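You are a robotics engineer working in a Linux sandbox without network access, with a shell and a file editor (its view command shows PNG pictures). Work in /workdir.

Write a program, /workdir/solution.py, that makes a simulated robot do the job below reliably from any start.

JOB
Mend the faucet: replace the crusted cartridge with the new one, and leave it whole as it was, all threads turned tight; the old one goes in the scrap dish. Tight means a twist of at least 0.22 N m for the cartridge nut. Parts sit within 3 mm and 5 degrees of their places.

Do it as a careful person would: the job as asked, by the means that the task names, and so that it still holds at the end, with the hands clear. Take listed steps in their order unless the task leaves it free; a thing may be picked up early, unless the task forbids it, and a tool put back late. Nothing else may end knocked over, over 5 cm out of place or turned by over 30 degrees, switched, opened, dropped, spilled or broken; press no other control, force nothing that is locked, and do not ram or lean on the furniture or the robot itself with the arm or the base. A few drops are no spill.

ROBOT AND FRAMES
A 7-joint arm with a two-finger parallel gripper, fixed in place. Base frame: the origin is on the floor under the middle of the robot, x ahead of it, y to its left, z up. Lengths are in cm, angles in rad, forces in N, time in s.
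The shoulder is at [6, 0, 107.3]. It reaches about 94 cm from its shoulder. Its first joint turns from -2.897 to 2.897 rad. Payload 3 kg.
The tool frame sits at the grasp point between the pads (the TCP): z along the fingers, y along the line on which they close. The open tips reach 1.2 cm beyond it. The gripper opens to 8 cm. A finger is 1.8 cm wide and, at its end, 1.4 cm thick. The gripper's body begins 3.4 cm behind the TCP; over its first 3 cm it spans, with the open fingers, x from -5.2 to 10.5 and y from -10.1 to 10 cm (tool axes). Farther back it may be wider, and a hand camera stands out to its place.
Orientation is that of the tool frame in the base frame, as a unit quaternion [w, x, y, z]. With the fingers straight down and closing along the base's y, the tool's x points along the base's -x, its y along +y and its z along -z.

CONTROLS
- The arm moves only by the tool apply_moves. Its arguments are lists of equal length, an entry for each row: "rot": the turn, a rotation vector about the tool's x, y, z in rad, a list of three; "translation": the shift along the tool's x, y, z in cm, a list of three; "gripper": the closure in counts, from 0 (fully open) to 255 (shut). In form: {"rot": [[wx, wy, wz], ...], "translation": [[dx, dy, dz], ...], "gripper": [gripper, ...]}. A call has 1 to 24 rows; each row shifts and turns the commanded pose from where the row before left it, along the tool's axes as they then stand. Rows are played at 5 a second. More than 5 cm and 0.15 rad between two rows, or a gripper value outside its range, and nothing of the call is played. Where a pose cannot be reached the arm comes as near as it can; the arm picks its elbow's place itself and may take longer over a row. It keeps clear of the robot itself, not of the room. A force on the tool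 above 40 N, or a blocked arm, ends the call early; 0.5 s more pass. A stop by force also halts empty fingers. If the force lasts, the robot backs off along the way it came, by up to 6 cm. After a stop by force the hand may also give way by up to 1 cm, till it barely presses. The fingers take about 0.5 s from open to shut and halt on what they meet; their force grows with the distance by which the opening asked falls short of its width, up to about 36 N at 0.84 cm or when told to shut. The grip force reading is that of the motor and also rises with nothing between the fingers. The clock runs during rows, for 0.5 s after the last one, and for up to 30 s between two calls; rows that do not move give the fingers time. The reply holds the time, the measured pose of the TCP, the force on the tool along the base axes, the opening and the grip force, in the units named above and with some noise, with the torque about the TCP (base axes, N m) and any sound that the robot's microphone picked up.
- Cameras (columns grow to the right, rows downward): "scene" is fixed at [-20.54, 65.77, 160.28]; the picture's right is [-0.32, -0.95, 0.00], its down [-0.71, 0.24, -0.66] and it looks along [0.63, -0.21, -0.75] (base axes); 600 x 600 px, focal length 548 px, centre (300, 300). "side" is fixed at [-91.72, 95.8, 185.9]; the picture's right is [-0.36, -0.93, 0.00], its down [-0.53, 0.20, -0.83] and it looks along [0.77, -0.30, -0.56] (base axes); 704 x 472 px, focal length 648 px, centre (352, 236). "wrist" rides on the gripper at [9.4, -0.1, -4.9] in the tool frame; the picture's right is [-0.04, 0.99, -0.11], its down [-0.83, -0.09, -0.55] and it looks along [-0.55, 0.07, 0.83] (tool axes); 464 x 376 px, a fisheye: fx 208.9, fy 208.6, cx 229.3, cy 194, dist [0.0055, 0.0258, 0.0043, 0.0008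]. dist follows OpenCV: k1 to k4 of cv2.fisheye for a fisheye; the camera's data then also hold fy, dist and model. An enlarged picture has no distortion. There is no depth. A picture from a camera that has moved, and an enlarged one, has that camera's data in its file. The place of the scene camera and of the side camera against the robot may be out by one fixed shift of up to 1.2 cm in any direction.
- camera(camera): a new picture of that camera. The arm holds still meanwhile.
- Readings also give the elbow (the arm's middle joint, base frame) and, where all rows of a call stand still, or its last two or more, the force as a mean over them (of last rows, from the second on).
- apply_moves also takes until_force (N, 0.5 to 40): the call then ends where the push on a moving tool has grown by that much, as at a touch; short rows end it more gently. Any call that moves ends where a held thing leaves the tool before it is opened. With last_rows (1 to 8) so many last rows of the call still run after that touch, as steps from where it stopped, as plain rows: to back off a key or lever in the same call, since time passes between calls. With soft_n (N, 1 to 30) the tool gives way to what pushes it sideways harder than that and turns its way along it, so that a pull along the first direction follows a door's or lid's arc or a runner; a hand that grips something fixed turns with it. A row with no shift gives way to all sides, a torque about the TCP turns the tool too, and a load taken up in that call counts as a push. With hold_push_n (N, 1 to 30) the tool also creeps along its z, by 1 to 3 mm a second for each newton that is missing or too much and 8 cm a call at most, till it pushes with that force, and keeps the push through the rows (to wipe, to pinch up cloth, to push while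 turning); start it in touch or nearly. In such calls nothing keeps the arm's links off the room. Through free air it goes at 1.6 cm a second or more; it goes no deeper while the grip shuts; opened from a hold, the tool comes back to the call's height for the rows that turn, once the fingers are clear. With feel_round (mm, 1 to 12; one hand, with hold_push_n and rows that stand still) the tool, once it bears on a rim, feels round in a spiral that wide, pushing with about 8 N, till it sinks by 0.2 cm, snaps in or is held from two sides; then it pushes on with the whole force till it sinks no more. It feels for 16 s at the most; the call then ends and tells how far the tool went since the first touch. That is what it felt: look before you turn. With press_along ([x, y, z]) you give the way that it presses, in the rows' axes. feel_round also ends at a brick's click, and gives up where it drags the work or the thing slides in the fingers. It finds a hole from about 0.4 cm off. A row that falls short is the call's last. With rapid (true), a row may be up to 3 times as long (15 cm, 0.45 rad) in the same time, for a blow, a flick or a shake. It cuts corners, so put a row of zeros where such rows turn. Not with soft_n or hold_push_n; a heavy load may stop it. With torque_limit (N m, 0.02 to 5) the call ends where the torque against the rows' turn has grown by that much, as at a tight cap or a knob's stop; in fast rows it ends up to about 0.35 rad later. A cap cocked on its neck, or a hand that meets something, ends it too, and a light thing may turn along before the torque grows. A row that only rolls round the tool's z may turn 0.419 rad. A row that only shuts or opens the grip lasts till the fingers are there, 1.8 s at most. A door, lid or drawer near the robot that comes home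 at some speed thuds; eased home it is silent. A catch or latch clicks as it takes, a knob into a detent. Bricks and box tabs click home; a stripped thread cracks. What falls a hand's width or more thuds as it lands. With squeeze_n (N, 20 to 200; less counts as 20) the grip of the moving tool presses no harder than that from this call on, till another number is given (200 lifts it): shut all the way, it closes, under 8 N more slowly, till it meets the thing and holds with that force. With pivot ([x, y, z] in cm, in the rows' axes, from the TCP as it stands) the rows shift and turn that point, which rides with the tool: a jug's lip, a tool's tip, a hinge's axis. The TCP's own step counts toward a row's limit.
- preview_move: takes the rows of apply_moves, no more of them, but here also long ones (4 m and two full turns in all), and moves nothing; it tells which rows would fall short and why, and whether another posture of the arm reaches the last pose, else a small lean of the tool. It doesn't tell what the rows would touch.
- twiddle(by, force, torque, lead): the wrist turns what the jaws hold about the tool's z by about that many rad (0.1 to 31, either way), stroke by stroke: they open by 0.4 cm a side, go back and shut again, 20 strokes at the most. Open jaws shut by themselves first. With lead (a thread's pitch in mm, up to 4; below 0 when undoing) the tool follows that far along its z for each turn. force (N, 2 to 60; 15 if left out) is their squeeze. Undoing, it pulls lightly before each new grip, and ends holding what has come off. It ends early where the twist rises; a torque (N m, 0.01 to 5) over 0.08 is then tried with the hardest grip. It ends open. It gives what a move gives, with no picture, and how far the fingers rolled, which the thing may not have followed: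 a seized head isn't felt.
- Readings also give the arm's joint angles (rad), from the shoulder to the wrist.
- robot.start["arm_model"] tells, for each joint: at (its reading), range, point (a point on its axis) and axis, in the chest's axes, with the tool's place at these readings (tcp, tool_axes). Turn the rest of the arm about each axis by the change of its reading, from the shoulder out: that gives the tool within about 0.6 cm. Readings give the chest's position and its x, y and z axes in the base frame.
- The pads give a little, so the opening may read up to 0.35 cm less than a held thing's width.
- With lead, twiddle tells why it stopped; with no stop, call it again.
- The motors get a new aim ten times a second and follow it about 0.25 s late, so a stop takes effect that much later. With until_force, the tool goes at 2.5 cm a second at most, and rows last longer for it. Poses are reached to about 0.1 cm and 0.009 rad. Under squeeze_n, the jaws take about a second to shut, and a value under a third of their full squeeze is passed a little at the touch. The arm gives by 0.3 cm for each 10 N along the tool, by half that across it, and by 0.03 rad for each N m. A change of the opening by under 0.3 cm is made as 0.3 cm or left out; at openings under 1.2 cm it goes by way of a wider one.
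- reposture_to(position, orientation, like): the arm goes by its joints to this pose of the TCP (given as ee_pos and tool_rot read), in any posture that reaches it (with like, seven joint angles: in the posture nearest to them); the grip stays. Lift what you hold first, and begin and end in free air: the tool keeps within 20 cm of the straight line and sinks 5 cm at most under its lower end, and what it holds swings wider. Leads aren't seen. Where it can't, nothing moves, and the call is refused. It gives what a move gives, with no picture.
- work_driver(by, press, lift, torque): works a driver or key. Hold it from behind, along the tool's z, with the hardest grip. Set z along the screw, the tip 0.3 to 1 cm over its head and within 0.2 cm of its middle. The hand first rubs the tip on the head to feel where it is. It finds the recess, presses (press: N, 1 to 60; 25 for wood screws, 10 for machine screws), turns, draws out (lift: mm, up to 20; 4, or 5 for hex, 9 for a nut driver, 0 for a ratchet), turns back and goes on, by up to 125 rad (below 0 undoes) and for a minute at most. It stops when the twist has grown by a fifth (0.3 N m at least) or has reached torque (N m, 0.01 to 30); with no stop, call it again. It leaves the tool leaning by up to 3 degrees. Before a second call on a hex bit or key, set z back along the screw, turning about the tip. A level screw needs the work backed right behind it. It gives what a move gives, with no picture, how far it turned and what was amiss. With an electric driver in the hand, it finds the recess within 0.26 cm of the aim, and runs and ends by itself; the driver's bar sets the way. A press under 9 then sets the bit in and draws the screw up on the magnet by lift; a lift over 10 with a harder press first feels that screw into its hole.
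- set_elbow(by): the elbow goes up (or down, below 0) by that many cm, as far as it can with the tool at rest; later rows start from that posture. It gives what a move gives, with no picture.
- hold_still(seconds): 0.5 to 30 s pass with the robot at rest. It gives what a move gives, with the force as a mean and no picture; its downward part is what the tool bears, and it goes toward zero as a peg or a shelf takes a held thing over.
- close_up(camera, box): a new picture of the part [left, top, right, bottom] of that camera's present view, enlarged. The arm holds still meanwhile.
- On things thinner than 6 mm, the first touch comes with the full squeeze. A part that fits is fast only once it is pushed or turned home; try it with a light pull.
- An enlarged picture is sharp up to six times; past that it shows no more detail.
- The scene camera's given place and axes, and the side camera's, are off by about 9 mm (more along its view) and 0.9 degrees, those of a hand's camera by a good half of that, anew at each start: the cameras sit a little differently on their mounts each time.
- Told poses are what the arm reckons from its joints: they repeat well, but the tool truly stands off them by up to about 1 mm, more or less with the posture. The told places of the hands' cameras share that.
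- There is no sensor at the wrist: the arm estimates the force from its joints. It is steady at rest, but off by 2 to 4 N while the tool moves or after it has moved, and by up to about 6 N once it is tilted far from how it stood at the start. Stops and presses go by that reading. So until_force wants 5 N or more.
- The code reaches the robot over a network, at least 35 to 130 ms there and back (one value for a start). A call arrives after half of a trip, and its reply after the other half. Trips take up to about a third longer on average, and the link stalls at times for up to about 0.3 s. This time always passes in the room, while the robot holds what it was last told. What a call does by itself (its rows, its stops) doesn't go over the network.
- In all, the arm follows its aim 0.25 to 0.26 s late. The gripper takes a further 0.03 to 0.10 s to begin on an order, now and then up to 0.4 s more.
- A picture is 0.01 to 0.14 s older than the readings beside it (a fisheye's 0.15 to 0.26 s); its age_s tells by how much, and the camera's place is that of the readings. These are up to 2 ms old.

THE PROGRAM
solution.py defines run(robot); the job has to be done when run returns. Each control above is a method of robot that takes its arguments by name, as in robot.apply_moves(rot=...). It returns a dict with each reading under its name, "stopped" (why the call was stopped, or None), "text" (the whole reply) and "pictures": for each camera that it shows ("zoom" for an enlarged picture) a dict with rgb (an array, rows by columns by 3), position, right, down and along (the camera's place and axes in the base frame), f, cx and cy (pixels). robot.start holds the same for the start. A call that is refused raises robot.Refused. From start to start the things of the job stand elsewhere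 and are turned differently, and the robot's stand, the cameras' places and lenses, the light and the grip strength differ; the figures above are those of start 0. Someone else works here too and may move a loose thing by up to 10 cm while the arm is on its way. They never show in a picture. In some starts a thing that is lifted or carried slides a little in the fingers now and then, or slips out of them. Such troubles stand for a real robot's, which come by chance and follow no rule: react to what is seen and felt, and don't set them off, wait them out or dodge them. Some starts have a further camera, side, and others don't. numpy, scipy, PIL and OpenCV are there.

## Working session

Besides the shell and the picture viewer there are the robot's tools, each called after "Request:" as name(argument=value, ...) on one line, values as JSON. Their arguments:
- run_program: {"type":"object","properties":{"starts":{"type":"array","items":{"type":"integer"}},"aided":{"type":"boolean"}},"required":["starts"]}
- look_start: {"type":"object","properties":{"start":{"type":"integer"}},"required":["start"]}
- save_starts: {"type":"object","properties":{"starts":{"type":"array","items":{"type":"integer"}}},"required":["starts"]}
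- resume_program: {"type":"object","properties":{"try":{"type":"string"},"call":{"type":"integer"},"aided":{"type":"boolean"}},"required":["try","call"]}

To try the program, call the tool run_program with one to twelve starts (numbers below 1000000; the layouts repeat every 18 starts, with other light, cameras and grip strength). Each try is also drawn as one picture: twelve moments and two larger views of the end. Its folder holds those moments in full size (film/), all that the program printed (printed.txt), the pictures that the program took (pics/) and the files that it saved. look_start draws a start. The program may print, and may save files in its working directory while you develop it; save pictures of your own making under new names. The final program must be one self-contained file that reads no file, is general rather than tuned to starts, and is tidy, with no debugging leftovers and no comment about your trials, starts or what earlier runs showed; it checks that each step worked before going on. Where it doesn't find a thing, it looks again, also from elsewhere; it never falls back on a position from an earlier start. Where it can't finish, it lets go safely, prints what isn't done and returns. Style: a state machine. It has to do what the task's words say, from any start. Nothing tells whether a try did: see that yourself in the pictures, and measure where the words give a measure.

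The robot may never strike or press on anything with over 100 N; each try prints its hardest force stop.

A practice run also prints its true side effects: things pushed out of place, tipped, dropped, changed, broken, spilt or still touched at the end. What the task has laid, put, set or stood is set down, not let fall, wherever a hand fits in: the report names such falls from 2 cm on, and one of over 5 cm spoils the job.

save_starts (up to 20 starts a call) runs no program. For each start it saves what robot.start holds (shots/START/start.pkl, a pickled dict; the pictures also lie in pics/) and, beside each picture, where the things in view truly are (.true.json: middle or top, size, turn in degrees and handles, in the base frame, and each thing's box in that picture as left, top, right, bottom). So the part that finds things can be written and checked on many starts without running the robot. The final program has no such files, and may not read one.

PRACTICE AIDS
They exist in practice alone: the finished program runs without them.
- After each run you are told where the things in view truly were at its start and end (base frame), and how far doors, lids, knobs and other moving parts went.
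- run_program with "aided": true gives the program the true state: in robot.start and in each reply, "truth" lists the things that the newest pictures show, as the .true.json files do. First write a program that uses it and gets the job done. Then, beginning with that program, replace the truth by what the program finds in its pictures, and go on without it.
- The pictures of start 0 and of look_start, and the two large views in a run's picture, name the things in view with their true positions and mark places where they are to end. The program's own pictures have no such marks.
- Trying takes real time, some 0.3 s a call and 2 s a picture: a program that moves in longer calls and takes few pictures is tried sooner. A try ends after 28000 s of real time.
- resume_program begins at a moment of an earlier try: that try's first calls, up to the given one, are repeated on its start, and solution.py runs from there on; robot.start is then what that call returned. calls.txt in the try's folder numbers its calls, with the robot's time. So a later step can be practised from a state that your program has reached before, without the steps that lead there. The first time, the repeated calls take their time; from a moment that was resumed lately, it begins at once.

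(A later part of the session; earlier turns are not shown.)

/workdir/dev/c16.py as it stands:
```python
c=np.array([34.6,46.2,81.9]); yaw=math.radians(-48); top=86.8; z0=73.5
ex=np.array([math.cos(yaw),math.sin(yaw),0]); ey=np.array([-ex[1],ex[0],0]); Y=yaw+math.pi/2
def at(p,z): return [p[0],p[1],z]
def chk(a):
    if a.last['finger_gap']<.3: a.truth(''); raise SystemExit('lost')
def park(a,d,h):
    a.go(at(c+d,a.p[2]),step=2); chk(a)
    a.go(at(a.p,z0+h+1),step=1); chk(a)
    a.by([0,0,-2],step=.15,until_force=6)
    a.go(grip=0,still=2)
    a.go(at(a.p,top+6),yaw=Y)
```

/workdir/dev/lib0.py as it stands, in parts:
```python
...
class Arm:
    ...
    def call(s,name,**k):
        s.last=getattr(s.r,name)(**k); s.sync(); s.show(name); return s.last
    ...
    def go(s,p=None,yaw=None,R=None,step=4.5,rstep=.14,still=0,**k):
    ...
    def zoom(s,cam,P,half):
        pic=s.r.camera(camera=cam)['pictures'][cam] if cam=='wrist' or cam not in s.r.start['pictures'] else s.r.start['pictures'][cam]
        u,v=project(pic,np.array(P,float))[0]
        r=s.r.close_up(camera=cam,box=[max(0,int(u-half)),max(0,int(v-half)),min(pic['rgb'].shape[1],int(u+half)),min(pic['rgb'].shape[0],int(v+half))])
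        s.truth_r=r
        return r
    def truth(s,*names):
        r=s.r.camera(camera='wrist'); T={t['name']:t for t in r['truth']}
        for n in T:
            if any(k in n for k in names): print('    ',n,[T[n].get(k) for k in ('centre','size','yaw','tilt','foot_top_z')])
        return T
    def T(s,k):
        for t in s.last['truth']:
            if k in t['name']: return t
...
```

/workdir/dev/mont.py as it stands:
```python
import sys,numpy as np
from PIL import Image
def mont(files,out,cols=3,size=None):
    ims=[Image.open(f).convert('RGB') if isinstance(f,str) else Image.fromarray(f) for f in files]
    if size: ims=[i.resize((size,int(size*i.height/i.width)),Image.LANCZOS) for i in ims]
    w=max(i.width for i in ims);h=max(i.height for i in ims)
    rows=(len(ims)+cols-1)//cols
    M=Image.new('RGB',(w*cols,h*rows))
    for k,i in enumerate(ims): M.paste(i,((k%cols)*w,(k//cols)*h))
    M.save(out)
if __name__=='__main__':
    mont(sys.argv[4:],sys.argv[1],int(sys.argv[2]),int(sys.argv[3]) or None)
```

Request:
run_program(starts=[1,2,3,4,5,6,7,8,9,10], aided=true)

```text
start 1: the program ran to its end; ended at 48 s after 27 calls; force stops 0; side effects: none; picture: runs/014_start1/film.png
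truly, at the start (base frame, cm): new cartridge middle [45.3, 21.9, 77.1], turned -180.0 degrees; faucet shroud middle [57.5, 9.1, 82.0], turned -97.0 degrees; faucet lever middle [57.0, 5.5, 85.4], turned -97.0 degrees; faucet scrap top [45.3, -12.7, 74.1], turned -76.0 degrees; scrap dish middle [45.3, -12.7, 75.1], turned -76.0 degrees; leaflet middle [80.6, 8.5, 86.8], turned -100.0 degrees
truly, at the end (base frame, cm): new cartridge middle [45.3, 21.9, 77.1], turned -180.0 degrees; cartridge nut middle [57.5, 9.1, 82.1], turned -97.0 degrees; faucet shroud middle [57.5, 9.1, 82.2], turned -98.0 degrees; faucet lever middle [61.5, 22.4, 75.1], turned -97.0 degrees; crusted cartridge middle [57.3, 9.1, 82.6], turned -97.0 degrees; faucet scrap top [45.3, -12.7, 74.1], turned -76.0 degrees; leaflet middle [80.6, 8.5, 86.8], turned -100.0 degrees; scrap dish middle [45.3, -12.7, 75.1], turned -76.0 degrees
leaflet gap 13.4 s 1.027 grip 28.0
 heard pop -1.4; heard pop -1.5;23 43.9 [57.48, 9.12, 87.86] stopped in row 6: the held thing left the tool; the commanded pose is  
SLIDE 23 faucet shroud [ 0.  -0.   5.1] 0
SLIDE 25 faucet shroud [-0.  0.  8.] 0
     faucet shroud [[57.5, 9.1, 82.2], [5.6, 5.6, 3.5], -98.0, 0, [80.4, 83.9]]
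LOST faucet shroud

start 2: the program ran to its end; ended at 193 s after 72 calls; force stops 0; side effects: none; picture: runs/014_start2/film.png
truly, at the start (base frame, cm): new cartridge middle [17.5, 71.1, 77.7], turned 33.0 degrees; faucet shroud middle [48.3, 56.5, 82.5], turned -47.0 degrees; faucet lever middle [50.7, 53.9, 85.7], turned -47.0 degrees; faucet scrap top [71.0, 30.5, 74.8], turned -8.0 degrees
truly, at the end (base frame, cm): new cartridge middle [8.3, 71.0, 77.7], turned 31.0 degrees; cartridge nut middle [41.9, 71.0, 75.6], turned 23.0 degrees; faucet shroud middle [42.1, 46.0, 76.1], turned -47.0 degrees; faucet lever middle [24.5, 75.2, 75.8], turned -49.0 degrees; crusted cartridge middle [70.9, 30.3, 78.0], turned -47.0 degrees; faucet scrap top [71.0, 30.5, 74.8], turned -8.0 degrees; leaflet middle [59.5, 74.2, 86.7], turned -55.0 degrees
leaflet gap 10.4 s 1.0 grip 32.3
 heard pop -0.8;MOVED 15 faucet lever [25.0, 75.7, 77.2] -47.0 [24.5, 75.2, 75.8] -49.0 0 tool [22.67, 78.2, 77.4]
 heard pop -1.2;35 116.4 [48.27, 56.43, 84.13] it has come off its thread and is still held -13.265
MOVED 65 new cartridge [17.5, 71.1, 77.7] 33.0 [10.0, 71.0, 77.7] 31.0 0 tool [17.53, 71.17, 84.15]
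MOVED 66 new cartridge [10.0, 71.0, 77.7] 31.0 [8.3, 71.0, 77.7] 31.0 0 tool [17.51, 71.1, 84.42]
SLIDE 70 new cartridge [-0.  0.  8.] 0
     new cartridge [[8.3, 71.0, 77.7], [3.3, 3.6, 6.5], 31.0, 0, [74.4, 80.9]]
LOST new cartridge

start 3: the program ran to its end; ended at 355 s after 135 calls; force stops 1, the hardest at 110 N; side effects: none; picture: runs/014_start3/film.png
truly, at the start (base frame, cm): new cartridge middle [18.2, 78.4, 77.6], turned -160.0 degrees; faucet shroud middle [30.4, 71.5, 82.4], turned -41.0 degrees; faucet lever middle [33.0, 69.2, 85.6], turned -41.0 degrees; faucet scrap top [46.6, 47.6, 74.8], turned -25.0 degrees; scrap dish middle [46.6, 47.6, 75.8], turned -25.0 degrees
truly, at the end (base frame, cm): new cartridge middle [30.3, 71.5, 82.9], turned -41.0 degrees; faucet shroud middle [30.4, 71.5, 82.4], turned -43.0 degrees; faucet lever middle [41.0, 78.6, 75.7], turned -27.0 degrees; faucet scrap top [46.6, 47.6, 74.8], turned -25.0 degrees; leaflet middle [60.5, 86.7, 88.2], turned -56.0 degrees; scrap dish middle [46.6, 47.6, 75.8], turned -25.0 degrees
leaflet gap 23.5 s 0.991 grip 27.8
 heard pop -0.8; heard thud 1.6;MOVED 15 faucet lever [33.6, 74.3, 85.1] -41.0 [41.0, 78.6, 75.7] -27.0 179 tool [31.03, 76.51, 85.17]
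 heard pop 0.2;SLIDE 36 cartridge nut [ 0.1 -0.1  0.2] 0
 rest 11.0  rest 8.9  rest 10.7 MOVED 123 faucet shroud [30.5, 71.6, 83.6] -41.0 [30.4, 71.5, 82.5] -42.0 0 tool [30.42, 71.57, 84.15]
128 346.1 [33.46, 75.75, 85.14] stopped in row 3: the force on the tool passed its limit at 110 N (the 
 heard snap 6.2;SLIDE 133 faucet lever [-0.1 -0.2  8. ] 180
     faucet lever [[41.0, 78.6, 75.7], [11.0, 4.0, 2.7], -27.0, 180, [74.4, 77.1]]
LOST faucet lever

start 4: the program ran to its end; ended at 395 s after 147 calls; force stops 0; side effects: none; picture: runs/014_start4/film.png
truly, at the start (base frame, cm): new cartridge middle [9.5, 64.8, 76.5], turned 90.0 degrees; faucet shroud middle [20.8, 52.5, 81.3], turned -36.0 degrees; faucet lever middle [23.6, 50.5, 84.5], turned -36.0 degrees; faucet scrap top [33.2, 29.5, 73.7], turned -47.0 degrees; scrap dish middle [33.2, 29.5, 74.7], turned -47.0 degrees
truly, at the end (base frame, cm): new cartridge middle [20.7, 52.5, 81.9], turned -35.0 degrees; faucet shroud middle [20.8, 52.5, 81.4], turned -36.0 degrees; faucet lever middle [23.6, 50.5, 84.5], turned -36.0 degrees; crusted cartridge middle [33.1, 29.4, 76.9], turned -36.0 degrees; faucet scrap top [33.2, 29.5, 73.7], turned -47.0 degrees; leaflet middle [41.5, 63.3, 86.6], turned -19.0 degrees; scrap dish middle [33.2, 29.5, 74.7], turned -47.0 degrees
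leaflet gap 7.3 s 0.991 grip 26.7
 heard pop -1.1; heard pop 0.1;35 134.5 [20.81, 52.51, 82.88] it has come off its thread and is still held -16.93
 rest 10.9  rest 8.5  rest 10.7 MOVED 124 faucet shroud [20.8, 52.5, 82.7] -36.0 [20.8, 52.5, 81.4] -36.0 0 tool [20.88, 52.68, 83.38]
 rest 11.4  heard snap 14.4;END

start 5: the program ran to its end; ended at 144 s after 41 calls; force stops 0; side effects: none; picture: runs/014_start5/film.png
truly, at the start (base frame, cm): new cartridge middle [14.8, 79.1, 77.9], turned -84.0 degrees; faucet shroud middle [37.1, 64.0, 82.8], turned -51.0 degrees; faucet lever middle [39.4, 61.2, 86.1], turned -51.0 degrees; faucet scrap top [50.2, 39.8, 74.9], turned 0.0 degrees
truly, at the end (base frame, cm): new cartridge middle [14.8, 79.1, 77.9], turned -84.0 degrees; cartridge nut middle [37.1, 64.0, 83.2], turned -173.0 degrees; faucet shroud middle [33.9, 51.1, 76.3], turned -51.0 degrees; faucet lever middle [26.2, 61.3, 75.9], turned -51.0 degrees; crusted cartridge middle [37.0, 63.9, 83.7], turned -53.0 degrees; faucet scrap top [50.2, 39.8, 74.9], turned 0.0 degrees; leaflet middle [61.6, 67.5, 88.6], turned -44.0 degrees; scrap dish middle [50.2, 39.8, 76.0], turned 0.0 degrees
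leaflet gap 9.3 s 1.027 grip 29.4
 heard pop -2.6; heard pop -2.9;SLIDE 36 cartridge nut [ 0.1 -0.   0.7] 0
37 140.2 [37.13, 63.97, 87.56] stopped in row 4: the held thing left the tool; the commanded pose is  
SLIDE 37 cartridge nut [-0.1 -0.   3.1] 0
39 143.8 [37.11, 64.0, 95.26] stopped in row 2: the held thing left the tool; the commanded pose is  
SLIDE 39 cartridge nut [-0.  -0.1  7.7] 0
     cartridge nut [[37.1, 64.0, 83.2], [5.0, 5.0, 2.4], -173.0, 0, [82.1, 84.4]]
LOST cartridge nut

start 6: the program ran to its end; ended at 137 s after 41 calls; force stops 0; side effects: none; picture: runs/014_start6/film.png
truly, at the start (base frame, cm): new cartridge middle [14.6, 71.7, 77.5], turned 7.0 degrees; faucet shroud middle [26.6, 61.0, 82.4], turned -37.0 degrees; faucet lever middle [29.4, 58.8, 85.7], turned -37.0 degrees; faucet scrap top [39.8, 35.2, 74.6], turned -49.0 degrees; leaflet middle [41.5, 77.3, 87.3], turned -39.0 degrees; scrap dish middle [39.8, 35.2, 75.7], turned -49.0 degrees
truly, at the end (base frame, cm): new cartridge middle [14.6, 71.7, 77.5], turned 7.0 degrees; cartridge nut middle [26.6, 61.0, 82.8], turned -158.0 degrees; faucet shroud middle [25.0, 47.0, 76.0], turned -37.0 degrees; faucet lever middle [15.9, 55.0, 75.6], turned -38.0 degrees; crusted cartridge middle [26.5, 60.8, 83.3], turned -40.0 degrees; faucet scrap top [39.8, 35.2, 74.6], turned -49.0 degrees; leaflet middle [41.5, 77.3, 87.3], turned -39.0 degrees; scrap dish middle [39.8, 35.2, 75.7], turned -49.0 degrees
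leaflet gap 12.5 s 1.009 grip 31.8
 heard pop -1.7; heard pop 0.6;SLIDE 36 cartridge nut [0.1 0.  0.7] 0
37 133.2 [26.58, 61.03, 87.05] stopped in row 3: the held thing left the tool; the commanded pose is  
SLIDE 37 cartridge nut [-0.2  0.   2.8] 0
39 136.8 [26.67, 60.95, 94.83] stopped in row 2: the held thing left the tool; the commanded pose is  
SLIDE 39 cartridge nut [0.1 0.1 7.8] 0
     cartridge nut [[26.6, 61.0, 82.8], [4.9, 4.9, 2.3], -158.0, 0, [81.7, 84.0]]
LOST cartridge nut

start 7: the program ran to its end; ended at 36 s after 25 calls; force stops 1, the hardest at 109 N; side effects: none; picture: runs/014_start7/film.png
truly, at the start (base frame, cm): new cartridge middle [10.5, 51.1, 76.6], turned 115.0 degrees; faucet shroud middle [26.0, 54.0, 81.4], turned -49.0 degrees; faucet lever middle [28.3, 51.4, 84.6], turned -49.0 degrees; faucet scrap top [45.2, 33.5, 73.8], turned -93.0 degrees
truly, at the end (base frame, cm): new cartridge middle [10.5, 51.1, 76.6], turned 115.0 degrees; faucet shroud middle [26.0, 54.0, 81.4], turned -49.0 degrees; faucet lever middle [28.3, 51.4, 84.6], turned -49.0 degrees; faucet scrap top [45.2, 33.5, 73.8], turned -93.0 degrees; leaflet middle [38.1, 76.4, 86.4], turned -55.0 degrees; scrap dish middle [45.2, 33.5, 74.9], turned -93.0 degrees
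leaflet gap 13.4 s 0.991 grip 30.7
 heard pop -1.1;18 28.1 [25.96, 53.95, 86.96] stopped in row 2: the force on the tool passed its limit at 109 N (the 
 heard snap 2.6;21 32.4 [25.68, 54.35, 87.22] stopped in row 1: the held thing left the tool; the commanded pose is  
SLIDE 23 faucet shroud [0.  0.2 8. ] 0
     faucet shroud [[26.0, 54.0, 81.4], [5.4, 5.4, 3.4], -49.0, 0, [79.7, 83.1]]
LOST faucet shroud

start 8: the program ran to its end; ended at 205 s after 72 calls; force stops 0; side effects: none; picture: runs/014_start8/film.png
truly, at the start (base frame, cm): new cartridge middle [5.2, 69.3, 76.4], turned 158.0 degrees; faucet shroud middle [37.3, 60.7, 81.1], turned -2.0 degrees; faucet lever middle [40.8, 60.6, 84.4], turned -2.0 degrees; faucet scrap top [63.6, 49.1, 73.6], turned 4.0 degrees
truly, at the end (base frame, cm): new cartridge middle [-0.5, 73.3, 76.4], turned 159.0 degrees; cartridge nut middle [21.0, 58.1, 74.3], turned -138.0 degrees; faucet shroud middle [45.0, 51.0, 74.9], turned -2.0 degrees; faucet lever middle [31.5, 49.8, 74.5], turned -2.0 degrees; crusted cartridge middle [63.7, 48.9, 76.8], turned -2.0 degrees; faucet scrap top [63.6, 49.1, 73.6], turned 4.0 degrees; leaflet middle [40.5, 81.0, 86.7], turned -1.0 degrees
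leaflet gap 10.5 s 0.982 grip 24.6
 heard pop -0.9; heard pop -0.8;35 132.2 [37.22, 60.7, 82.77] it has come off its thread and is still held -15.882
MOVED 65 new cartridge [5.2, 69.3, 76.4] 158.0 [0.2, 72.8, 76.4] 158.0 0 tool [5.13, 69.2, 83.2]
SLIDE 70 new cartridge [ 0.  -0.   7.9] 0
     new cartridge [[-0.5, 73.3, 76.4], [3.3, 3.6, 6.4], 159.0, 0, [73.2, 79.6]]
LOST new cartridge

start 9: the program ran to its end; ended at 364 s after 147 calls; force stops 0; side effects: none; picture: runs/014_start9/film.png
truly, at the start (base frame, cm): new cartridge middle [24.9, 79.1, 77.5], turned -1.0 degrees; faucet shroud middle [34.7, 62.3, 82.5], turned -41.0 degrees; faucet lever middle [37.4, 59.9, 85.8], turned -41.0 degrees; faucet scrap top [63.8, 50.0, 74.5], turned -72.0 degrees
truly, at the end (base frame, cm): new cartridge middle [34.6, 62.2, 83.0], turned -40.0 degrees; faucet shroud middle [34.7, 62.3, 82.6], turned -42.0 degrees; faucet lever middle [37.5, 59.9, 85.8], turned -41.0 degrees; crusted cartridge middle [63.8, 49.8, 77.9], turned -41.0 degrees; faucet scrap top [63.8, 50.0, 74.5], turned -72.0 degrees; leaflet middle [48.9, 91.2, 88.1], turned -37.0 degrees; scrap dish middle [63.8, 50.0, 75.6], turned -72.0 degrees
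leaflet gap 21.5 s 1.036 grip 28.2
 heard pop -0.2; heard pop -0.3;35 118.3 [34.65, 62.26, 83.82] it has come off its thread and is still held -13.439
 rest 11.4  rest 8.9 94 297.8 [34.64, 62.26, 82.97] the twist at the wrist rose to the torque asked for 15.429
 rest 8.6  rest 12.0  heard snap 18.8;END

start 10: the program ran to its end; ended at 359 s after 147 calls; force stops 0; side effects: none; picture: runs/014_start10/film.png
truly, at the start (base frame, cm): new cartridge middle [34.4, 43.1, 76.3], turned -30.0 degrees; faucet shroud middle [38.5, 50.8, 81.0], turned -49.0 degrees; faucet lever middle [40.7, 48.2, 84.2], turned -49.0 degrees; faucet scrap top [55.0, 17.7, 73.5], turned -30.0 degrees
truly, at the end (base frame, cm): new cartridge middle [38.4, 50.7, 81.6], turned -49.0 degrees; faucet shroud middle [38.5, 50.8, 81.0], turned -49.0 degrees; faucet lever middle [40.7, 48.2, 84.2], turned -50.0 degrees; crusted cartridge middle [54.9, 17.6, 76.7], turned -49.0 degrees; faucet scrap top [55.0, 17.7, 73.5], turned -30.0 degrees; leaflet middle [63.9, 73.8, 86.3], turned -54.0 degrees; scrap dish middle [55.0, 17.7, 74.6], turned -30.0 degrees
leaflet gap 24.5 s 0.982 grip 27.9
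 heard pop 1.2; heard pop 0.5;35 115.4 [38.43, 50.77, 82.48] it has come off its thread and is still held -13.614
 rest 10.8  rest 8.4 94 291.2 [38.36, 50.83, 81.9] the twist at the wrist rose to the torque asked for 16.965
 rest 8.0  heard snap 25.1; rest 11.3  heard snap 25.3;END
```

```bash
cd /workdir; grep -n twiddle runs/014_start{3,4,5,6}/calls.txt; cat > dev/e3.py <<'E'
def run(robot):
    a=Arm(robot,255); a.watch=('nut',); a.truth('nut','new')
    for i in range(6):
        r=a.call('twiddle',by=6,force=30,lead=1.5,torque=.35)
        if r['stopped']: break
E
cat dev/lib0.py dev/e3.py > solution.py
```

```text
runs/014_start3/calls.txt:35:35 130.6 s twiddle
runs/014_start3/calls.txt:95:95 305.8 s twiddle
runs/014_start4/calls.txt:35:35 134.5 s twiddle
runs/014_start4/calls.txt:96:96 329.1 s twiddle
runs/014_start5/calls.txt:35:35 136.2 s twiddle
runs/014_start6/calls.txt:35:35 129.5 s twiddle
```

Request:
resume_program(try="014_start4", call=93, aided=true)

```text
start 4: the program ran to its end; ended at 279 s after 2 calls; force stops 0; side effects: none; picture: runs/015_start4/film.png
truly, at the start (base frame, cm): new cartridge middle [9.5, 64.8, 76.5], turned 90.0 degrees; faucet shroud middle [20.8, 52.5, 81.3], turned -36.0 degrees; faucet lever middle [23.6, 50.5, 84.5], turned -36.0 degrees; faucet scrap top [33.2, 29.5, 73.7], turned -47.0 degrees; scrap dish middle [33.2, 29.5, 74.7], turned -47.0 degrees
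truly, at the end (base frame, cm): new cartridge middle [20.7, 52.4, 81.9], turned -35.0 degrees; cartridge nut middle [20.8, 52.5, 81.8], turned -78.0 degrees; faucet shroud middle [21.1, 39.0, 75.0], turned -36.0 degrees; faucet lever middle [9.8, 46.0, 74.6], turned -36.0 degrees; crusted cartridge middle [33.1, 29.4, 76.9], turned -36.0 degrees; faucet scrap top [33.2, 29.5, 73.7], turned -47.0 degrees; leaflet middle [41.5, 63.3, 86.6], turned -19.0 degrees; scrap dish middle [33.2, 29.5, 74.7], turned -47.0 degrees
     new cartridge [[20.7, 52.5, 81.9], [3.3, 3.6, 6.4], -35.0, 1, [78.6, 85.2]]
     cartridge nut [[20.8, 52.5, 88.3], [4.8, 4.8, 2.3], -17.0, 0, [87.2, 89.5]]
[twiddle] n=3 t=279.4 p=[20.8, 52.5, 88.65] yaw=173.8 z=[-0.002  0.006] F=[-0.9, -0.5, -0.2] Mz=0.15 gap=0.0 gf=0.2 stop=the grip shut on nothing ['mean force: [-0.93, -0.49, -0.15]', 'fingers rolled: 1.047', 'strokes: 1', 'stopped: the grip shut on nothing'] ('ridge nut', [20.8, 52.5, 81.8], -78.0, 0)
```

Request:
resume_program(try="014_start4", call=95, aided=true)

```text
start 4: the program ran to its end; ended at 370 s after 5 calls; force stops 0; side effects: none; picture: runs/016_start4/film.png
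truly, at the start (base frame, cm): new cartridge middle [9.5, 64.8, 76.5], turned 90.0 degrees; faucet shroud middle [20.8, 52.5, 81.3], turned -36.0 degrees; faucet lever middle [23.6, 50.5, 84.5], turned -36.0 degrees; faucet scrap top [33.2, 29.5, 73.7], turned -47.0 degrees; scrap dish middle [33.2, 29.5, 74.7], turned -47.0 degrees
truly, at the end (base frame, cm): new cartridge middle [20.7, 52.4, 81.8], turned -35.0 degrees; cartridge nut middle [20.8, 52.5, 81.4], turned -123.0 degrees; faucet shroud middle [21.1, 39.0, 75.0], turned -36.0 degrees; faucet lever middle [9.8, 46.0, 74.6], turned -36.0 degrees; crusted cartridge middle [33.1, 29.4, 76.9], turned -36.0 degrees; faucet scrap top [33.2, 29.5, 73.7], turned -47.0 degrees; leaflet middle [41.5, 63.3, 86.6], turned -19.0 degrees; scrap dish middle [33.2, 29.5, 74.7], turned -47.0 degrees
     new cartridge [[20.7, 52.5, 81.9], [3.3, 3.6, 6.4], -35.0, 1, [78.6, 85.2]]
     cartridge nut [[20.8, 52.5, 81.8], [4.8, 4.8, 2.3], -17.0, 0, [80.7, 83.0]]
[twiddle] n=3 t=292.8 p=[20.76, 52.52, 82.3] yaw=69.8 z=[ 0.002 -0.01 ] F=[-1.1, 1.3, 0.0] Mz=0.06 gap=7.14 gf=0.2 stop= ['mean force: [-1.1, 1.29, -0.18]', 'fingers rolled: 6.004', 'strokes: 4'] ('ridge nut', [20.8, 52.5, 81.7], -4.0, 0)
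[twiddle] n=4 t=322.7 p=[20.77, 52.54, 82.2] yaw=85.9 z=[-0.    -0.011] F=[0.1, 0.5, -0.8] Mz=0.15 gap=7.03 gf=0.1 stop= ['mean force: [0.07, 0.42, -0.74]', 'fingers rolled: 6.004', 'strokes: 4'] ('ridge nut', [20.8, 52.5, 81.6], 12.0, 0)
[twiddle] n=5 t=353.5 p=[20.76, 52.52, 82.11] yaw=101.8 z=[ 0.006 -0.018] F=[-0.3, 0.5, 0.1] Mz=0.09 gap=7.03 gf=0.1 stop= ['mean force: [-0.16, 0.38, 0.11]', 'fingers rolled: 6.004', 'strokes: 4'] ('ridge nut', [20.8, 52.5, 81.4], 27.0, 0)
[twiddle] n=6 t=370.1 p=[20.79, 52.57, 82.03] yaw=11.1 z=[-0.004 -0.004] F=[-0.8, 0.4, -0.6] Mz=0.13 gap=7.03 gf=0.1 stop=the twist at the wrist rose to the torque asked for ['mean force: [-0.68, 0.31, -0.66]', 'fingers rolled: 1.972', 'strokes: 3', 'stopped: the twist at the wrist rose to the torque asked for'] ('ridge nut', [20.8, 52.5, 81.4], -123.0, 0)
```

```bash
cd /workdir; cat > dev/e3.py <<'E'
def run(robot):
    a=Arm(robot,0); a.quiet=True; D=[]
    def shot(tag,P,half):
        robot.hold_still(seconds=.5)
        r=a.zoom('wrist',P,half) if half else robot.camera(camera='wrist')
        D.append((tag,list(r['pictures'].values())[0],r['truth']))
    a.go(at(a.p,92))
    for tag,P,h,half in (('body',at(c,z0+3),14,75),('lever',[15.5,55.4,74.8],9,75),('shroud',[21.4,63.9,75.3],9,50),('nut',[15.6,49.3,74.7],13,40),('new',[31.4,75.4,76.9],10,50),('dish',[62.2,20,75],13,85)):
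        az=math.atan2(P[1],P[0]-6)
        a.go(at(P,92),az)
        for k in (-1.4,0,1.5,3.1):
            a.go(at(P,z0+h),az+k); shot(tag,P,half)
        a.go(at(a.p,92)); a.go(yaw=az+1)
    for d,y in ((0,Y),(10,Y-.5),(20,Y)):
        a.go(at(c+d*ex,103),y); shot('wide',c,0)
    for y in (Y+.6,Y+.6+math.pi/2):
        a.go(at(c,95),y); r=a.zoom('scene',a.p+[0,0,6],130); D.append(('hand',r['pictures']['zoom'],(a.p,a.R)))
    print(robot.preview_move(rot=[[0,0,0]]*2,translation=[(a.R.T@[15,20,0]).tolist()]*2,gripper=[0,0]))
    print(robot.preview_move(rot=[[0,0,0]]*2,translation=[(a.R.T@[1,2,0]).tolist()]*2,gripper=[0,0])['text'])
    pickle.dump(D,open('dims.pkl','wb'))
E
cat dev/lib0.py dev/c16.py dev/e3.py > solution.py; sed -n 64,70p runs/010*/calls.txt
```

```text
64 181.8 s apply_moves
65 184.8 s apply_moves
66 186.3 s apply_moves
67 187.6 s apply_moves
68 190.0 s apply_moves
69 190.1 s camera
70 190.1 s close_up
```

Request:
resume_program(try="010_start16", call=67, aided=true)

```text
start 16: the program ran to its end; ended at 344 s after 132 calls; force stops 0; side effects: none; picture: runs/017_start16/film.png
truly, at the start (base frame, cm): new cartridge middle [31.4, 75.4, 76.9], turned -117.0 degrees; faucet shroud middle [34.6, 46.2, 81.9], turned -48.0 degrees; faucet lever middle [37.1, 43.5, 85.4], turned -48.0 degrees; faucet scrap top [62.2, 20.0, 73.9], turned -68.0 degrees
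truly, at the end (base frame, cm): new cartridge middle [31.4, 75.4, 76.9], turned -117.0 degrees; cartridge nut middle [15.6, 49.3, 74.7], turned -162.0 degrees; faucet shroud middle [21.4, 63.9, 75.3], turned -48.0 degrees; faucet lever middle [16.4, 54.4, 74.9], turned -48.0 degrees; crusted cartridge middle [62.3, 20.0, 77.3], turned -48.0 degrees; faucet scrap top [62.2, 20.0, 73.9], turned -68.0 degrees; leaflet middle [64.6, 53.9, 86.7], turned -68.0 degrees; scrap dish middle [62.2, 20.0, 74.9], turned -68.0 degrees
{'stopped': None, 'text': 'would fall short: row 2 (row 2: the arm is stretched; short by 24.1 cm and 0.0 rad; no clear posture reaches the last pose from here)', 'would fall short': 'row 2 (row 2: the arm is stretched; short by 24.1 cm and 0.0 rad; no clear posture reaches the last pose from here)', 'truth': [{'name': 'new cartridge', 'centre': [31.4, 75.4, 76.9], 'size': [3.5, 3.8, 6.8], 'yaw': -117.0, 'tilt': 0, 'foot_top_z': [73.5, 80.3]}, {'name': 'cartridge nut', 'centre': [15.6, 49.3, 74.7], 'size': [5.1, 5.1, 2.4], 'yaw': -162.0, 'tilt': 0, 'foot_top_z': [73.5, 75.9]}, {'name': 'faucet shroud', 'centre': [21.4, 63.9, 75.3], 'size': [5.7, 5.7, 3.6], 'yaw': -48.0, 'tilt': 0, 'foot_top_z': [73.5, 77.1]}, {'name': 'faucet lever', 'centre': [16.4, 54.4, 74.9], 'size': [11.6, 4.2, 2.8], 'yaw': -48.0, 'tilt': 0, 'foot_top_z': [73.5, 76.3]}, {'name': 'crusted cartridge', 'centre': [62.3, 20.0, 77.3], 'size': [3.5, 3.8, 6.8], 'yaw': -48.0, 'tilt': 0, 'foot_top_z': [73.9, 80.7]}, {'name': 'faucet scrap', 'top': [62.2, 20.0, 73.9], 'size': [10.7, 8.2], 'yaw': -68.0}, {'name': 'leaflet', 'centre': [64.6, 53.9, 86.7], 'size': [41.7, 19.1, 26.3], 'yaw': -68.0, 'tilt': 0, 'foot_top_z': [73.5, 99.9]}, {'name': 'scrap dish', 'centre': [62.2, 20.0, 74.9], 'size':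 [12.0, 9.5, 2.8], 'yaw': -68.0, 'tilt': 0, 'foot_top_z': [73.5, 76.3]}], 'pictures': {}}
every row is in reach
```

Request:
save_starts(starts=[22,29,32,40,47,50,58,68])

```text
shots/22: start.pkl, pics/000_scene.true.json, pics/000_wrist.true.json, pics/000_side.true.json
shots/29: start.pkl, pics/000_scene.true.json, pics/000_wrist.true.json, pics/000_side.true.json
shots/32: start.pkl, pics/000_scene.true.json, pics/000_wrist.true.json, pics/000_side.true.json
shots/40: start.pkl, pics/000_scene.true.json, pics/000_wrist.true.json, pics/000_side.true.json
shots/47: start.pkl, pics/000_scene.true.json, pics/000_wrist.true.json, pics/000_side.true.json
shots/50: start.pkl, pics/000_scene.true.json, pics/000_wrist.true.json, pics/000_side.true.json
shots/58: start.pkl, pics/000_scene.true.json, pics/000_wrist.true.json, pics/000_side.true.json
shots/68: start.pkl, pics/000_scene.true.json, pics/000_wrist.true.json, pics/000_side.true.json
```

```bash
cd /workdir; python3 -c "
import json,glob,numpy as np
for s in (4,22,40,58,11,29,47,14,32,50,68):
    T={t['name']:t for f in glob.glob(f'shots/{s}/pics/*true.json') for t in json.load(open(f))['things']}
    n=T['new cartridge']; print(s,n['centre'],n['yaw'],n['tilt'],round(np.hypot(n['centre'][0]-6,n['centre'][1]),1),T['faucet shroud']['centre'],T['faucet shroud']['yaw'],T['faucet lever']['yaw'],T['faucet scrap']['top'],[T.get('leaflet',{}).get(k) for k in ('centre','yaw','size')])
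"; P=runs/017_start16/pics; python3 dev/mont.py dev/a.png 3 500 $(ls $P/*zoom.png | tail -2) $(ls $P/*wrist.png | tail -1)
```

```text
4 [9.5, 64.8, 76.5] 90.0 0 64.9 [20.8, 52.5, 81.3] -36.0 -36.0 [33.2, 29.5, 73.7] [None, None, None]
22 [9.5, 64.8, 76.5] 90.0 0 64.9 [20.8, 52.5, 81.3] -36.0 -36.0 [33.2, 29.5, 73.7] [None, None, None]
40 [9.5, 64.8, 76.5] 90.0 0 64.9 [20.8, 52.5, 81.3] -36.0 -36.0 [33.2, 29.5, 73.7] [None, None, None]
58 [9.5, 64.8, 76.5] 90.0 0 64.9 [20.8, 52.5, 81.3] -36.0 -36.0 [33.2, 29.5, 73.7] [None, None, None]
11 [44.5, 75.4, 78.0] 2.0 0 84.7 [61.6, 36.8, 82.7] -76.0 -76.0 [57.8, 6.1, 75.3] [None, None, None]
29 [44.5, 75.4, 78.0] 2.0 0 84.7 [61.6, 36.8, 82.7] -76.0 -76.0 [57.8, 6.1, 75.3] [None, None, None]
47 [44.5, 75.4, 78.0] 2.0 0 84.7 [61.6, 36.8, 82.7] -76.0 -76.0 [57.8, 6.1, 75.3] [None, None, None]
14 [59.1, 72.5, 77.4] -70.0 0 89.9 [58.1, 33.6, 82.2] -82.0 -82.0 [57.1, 7.2, 74.4] [None, None, None]
32 [59.1, 72.5, 77.4] -70.0 0 89.9 [58.1, 33.6, 82.2] -82.0 -82.0 [57.1, 7.2, 74.4] [None, None, None]
50 [59.1, 72.5, 77.4] -70.0 0 89.9 [58.1, 33.6, 82.2] -82.0 -82.0 [57.1, 7.2, 74.4] [None, None, None]
68 [59.1, 72.5, 77.4] -70.0 0 89.9 [58.1, 33.6, 82.2] -82.0 -82.0 [57.1, 7.2, 74.4] [None, None, None]
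```

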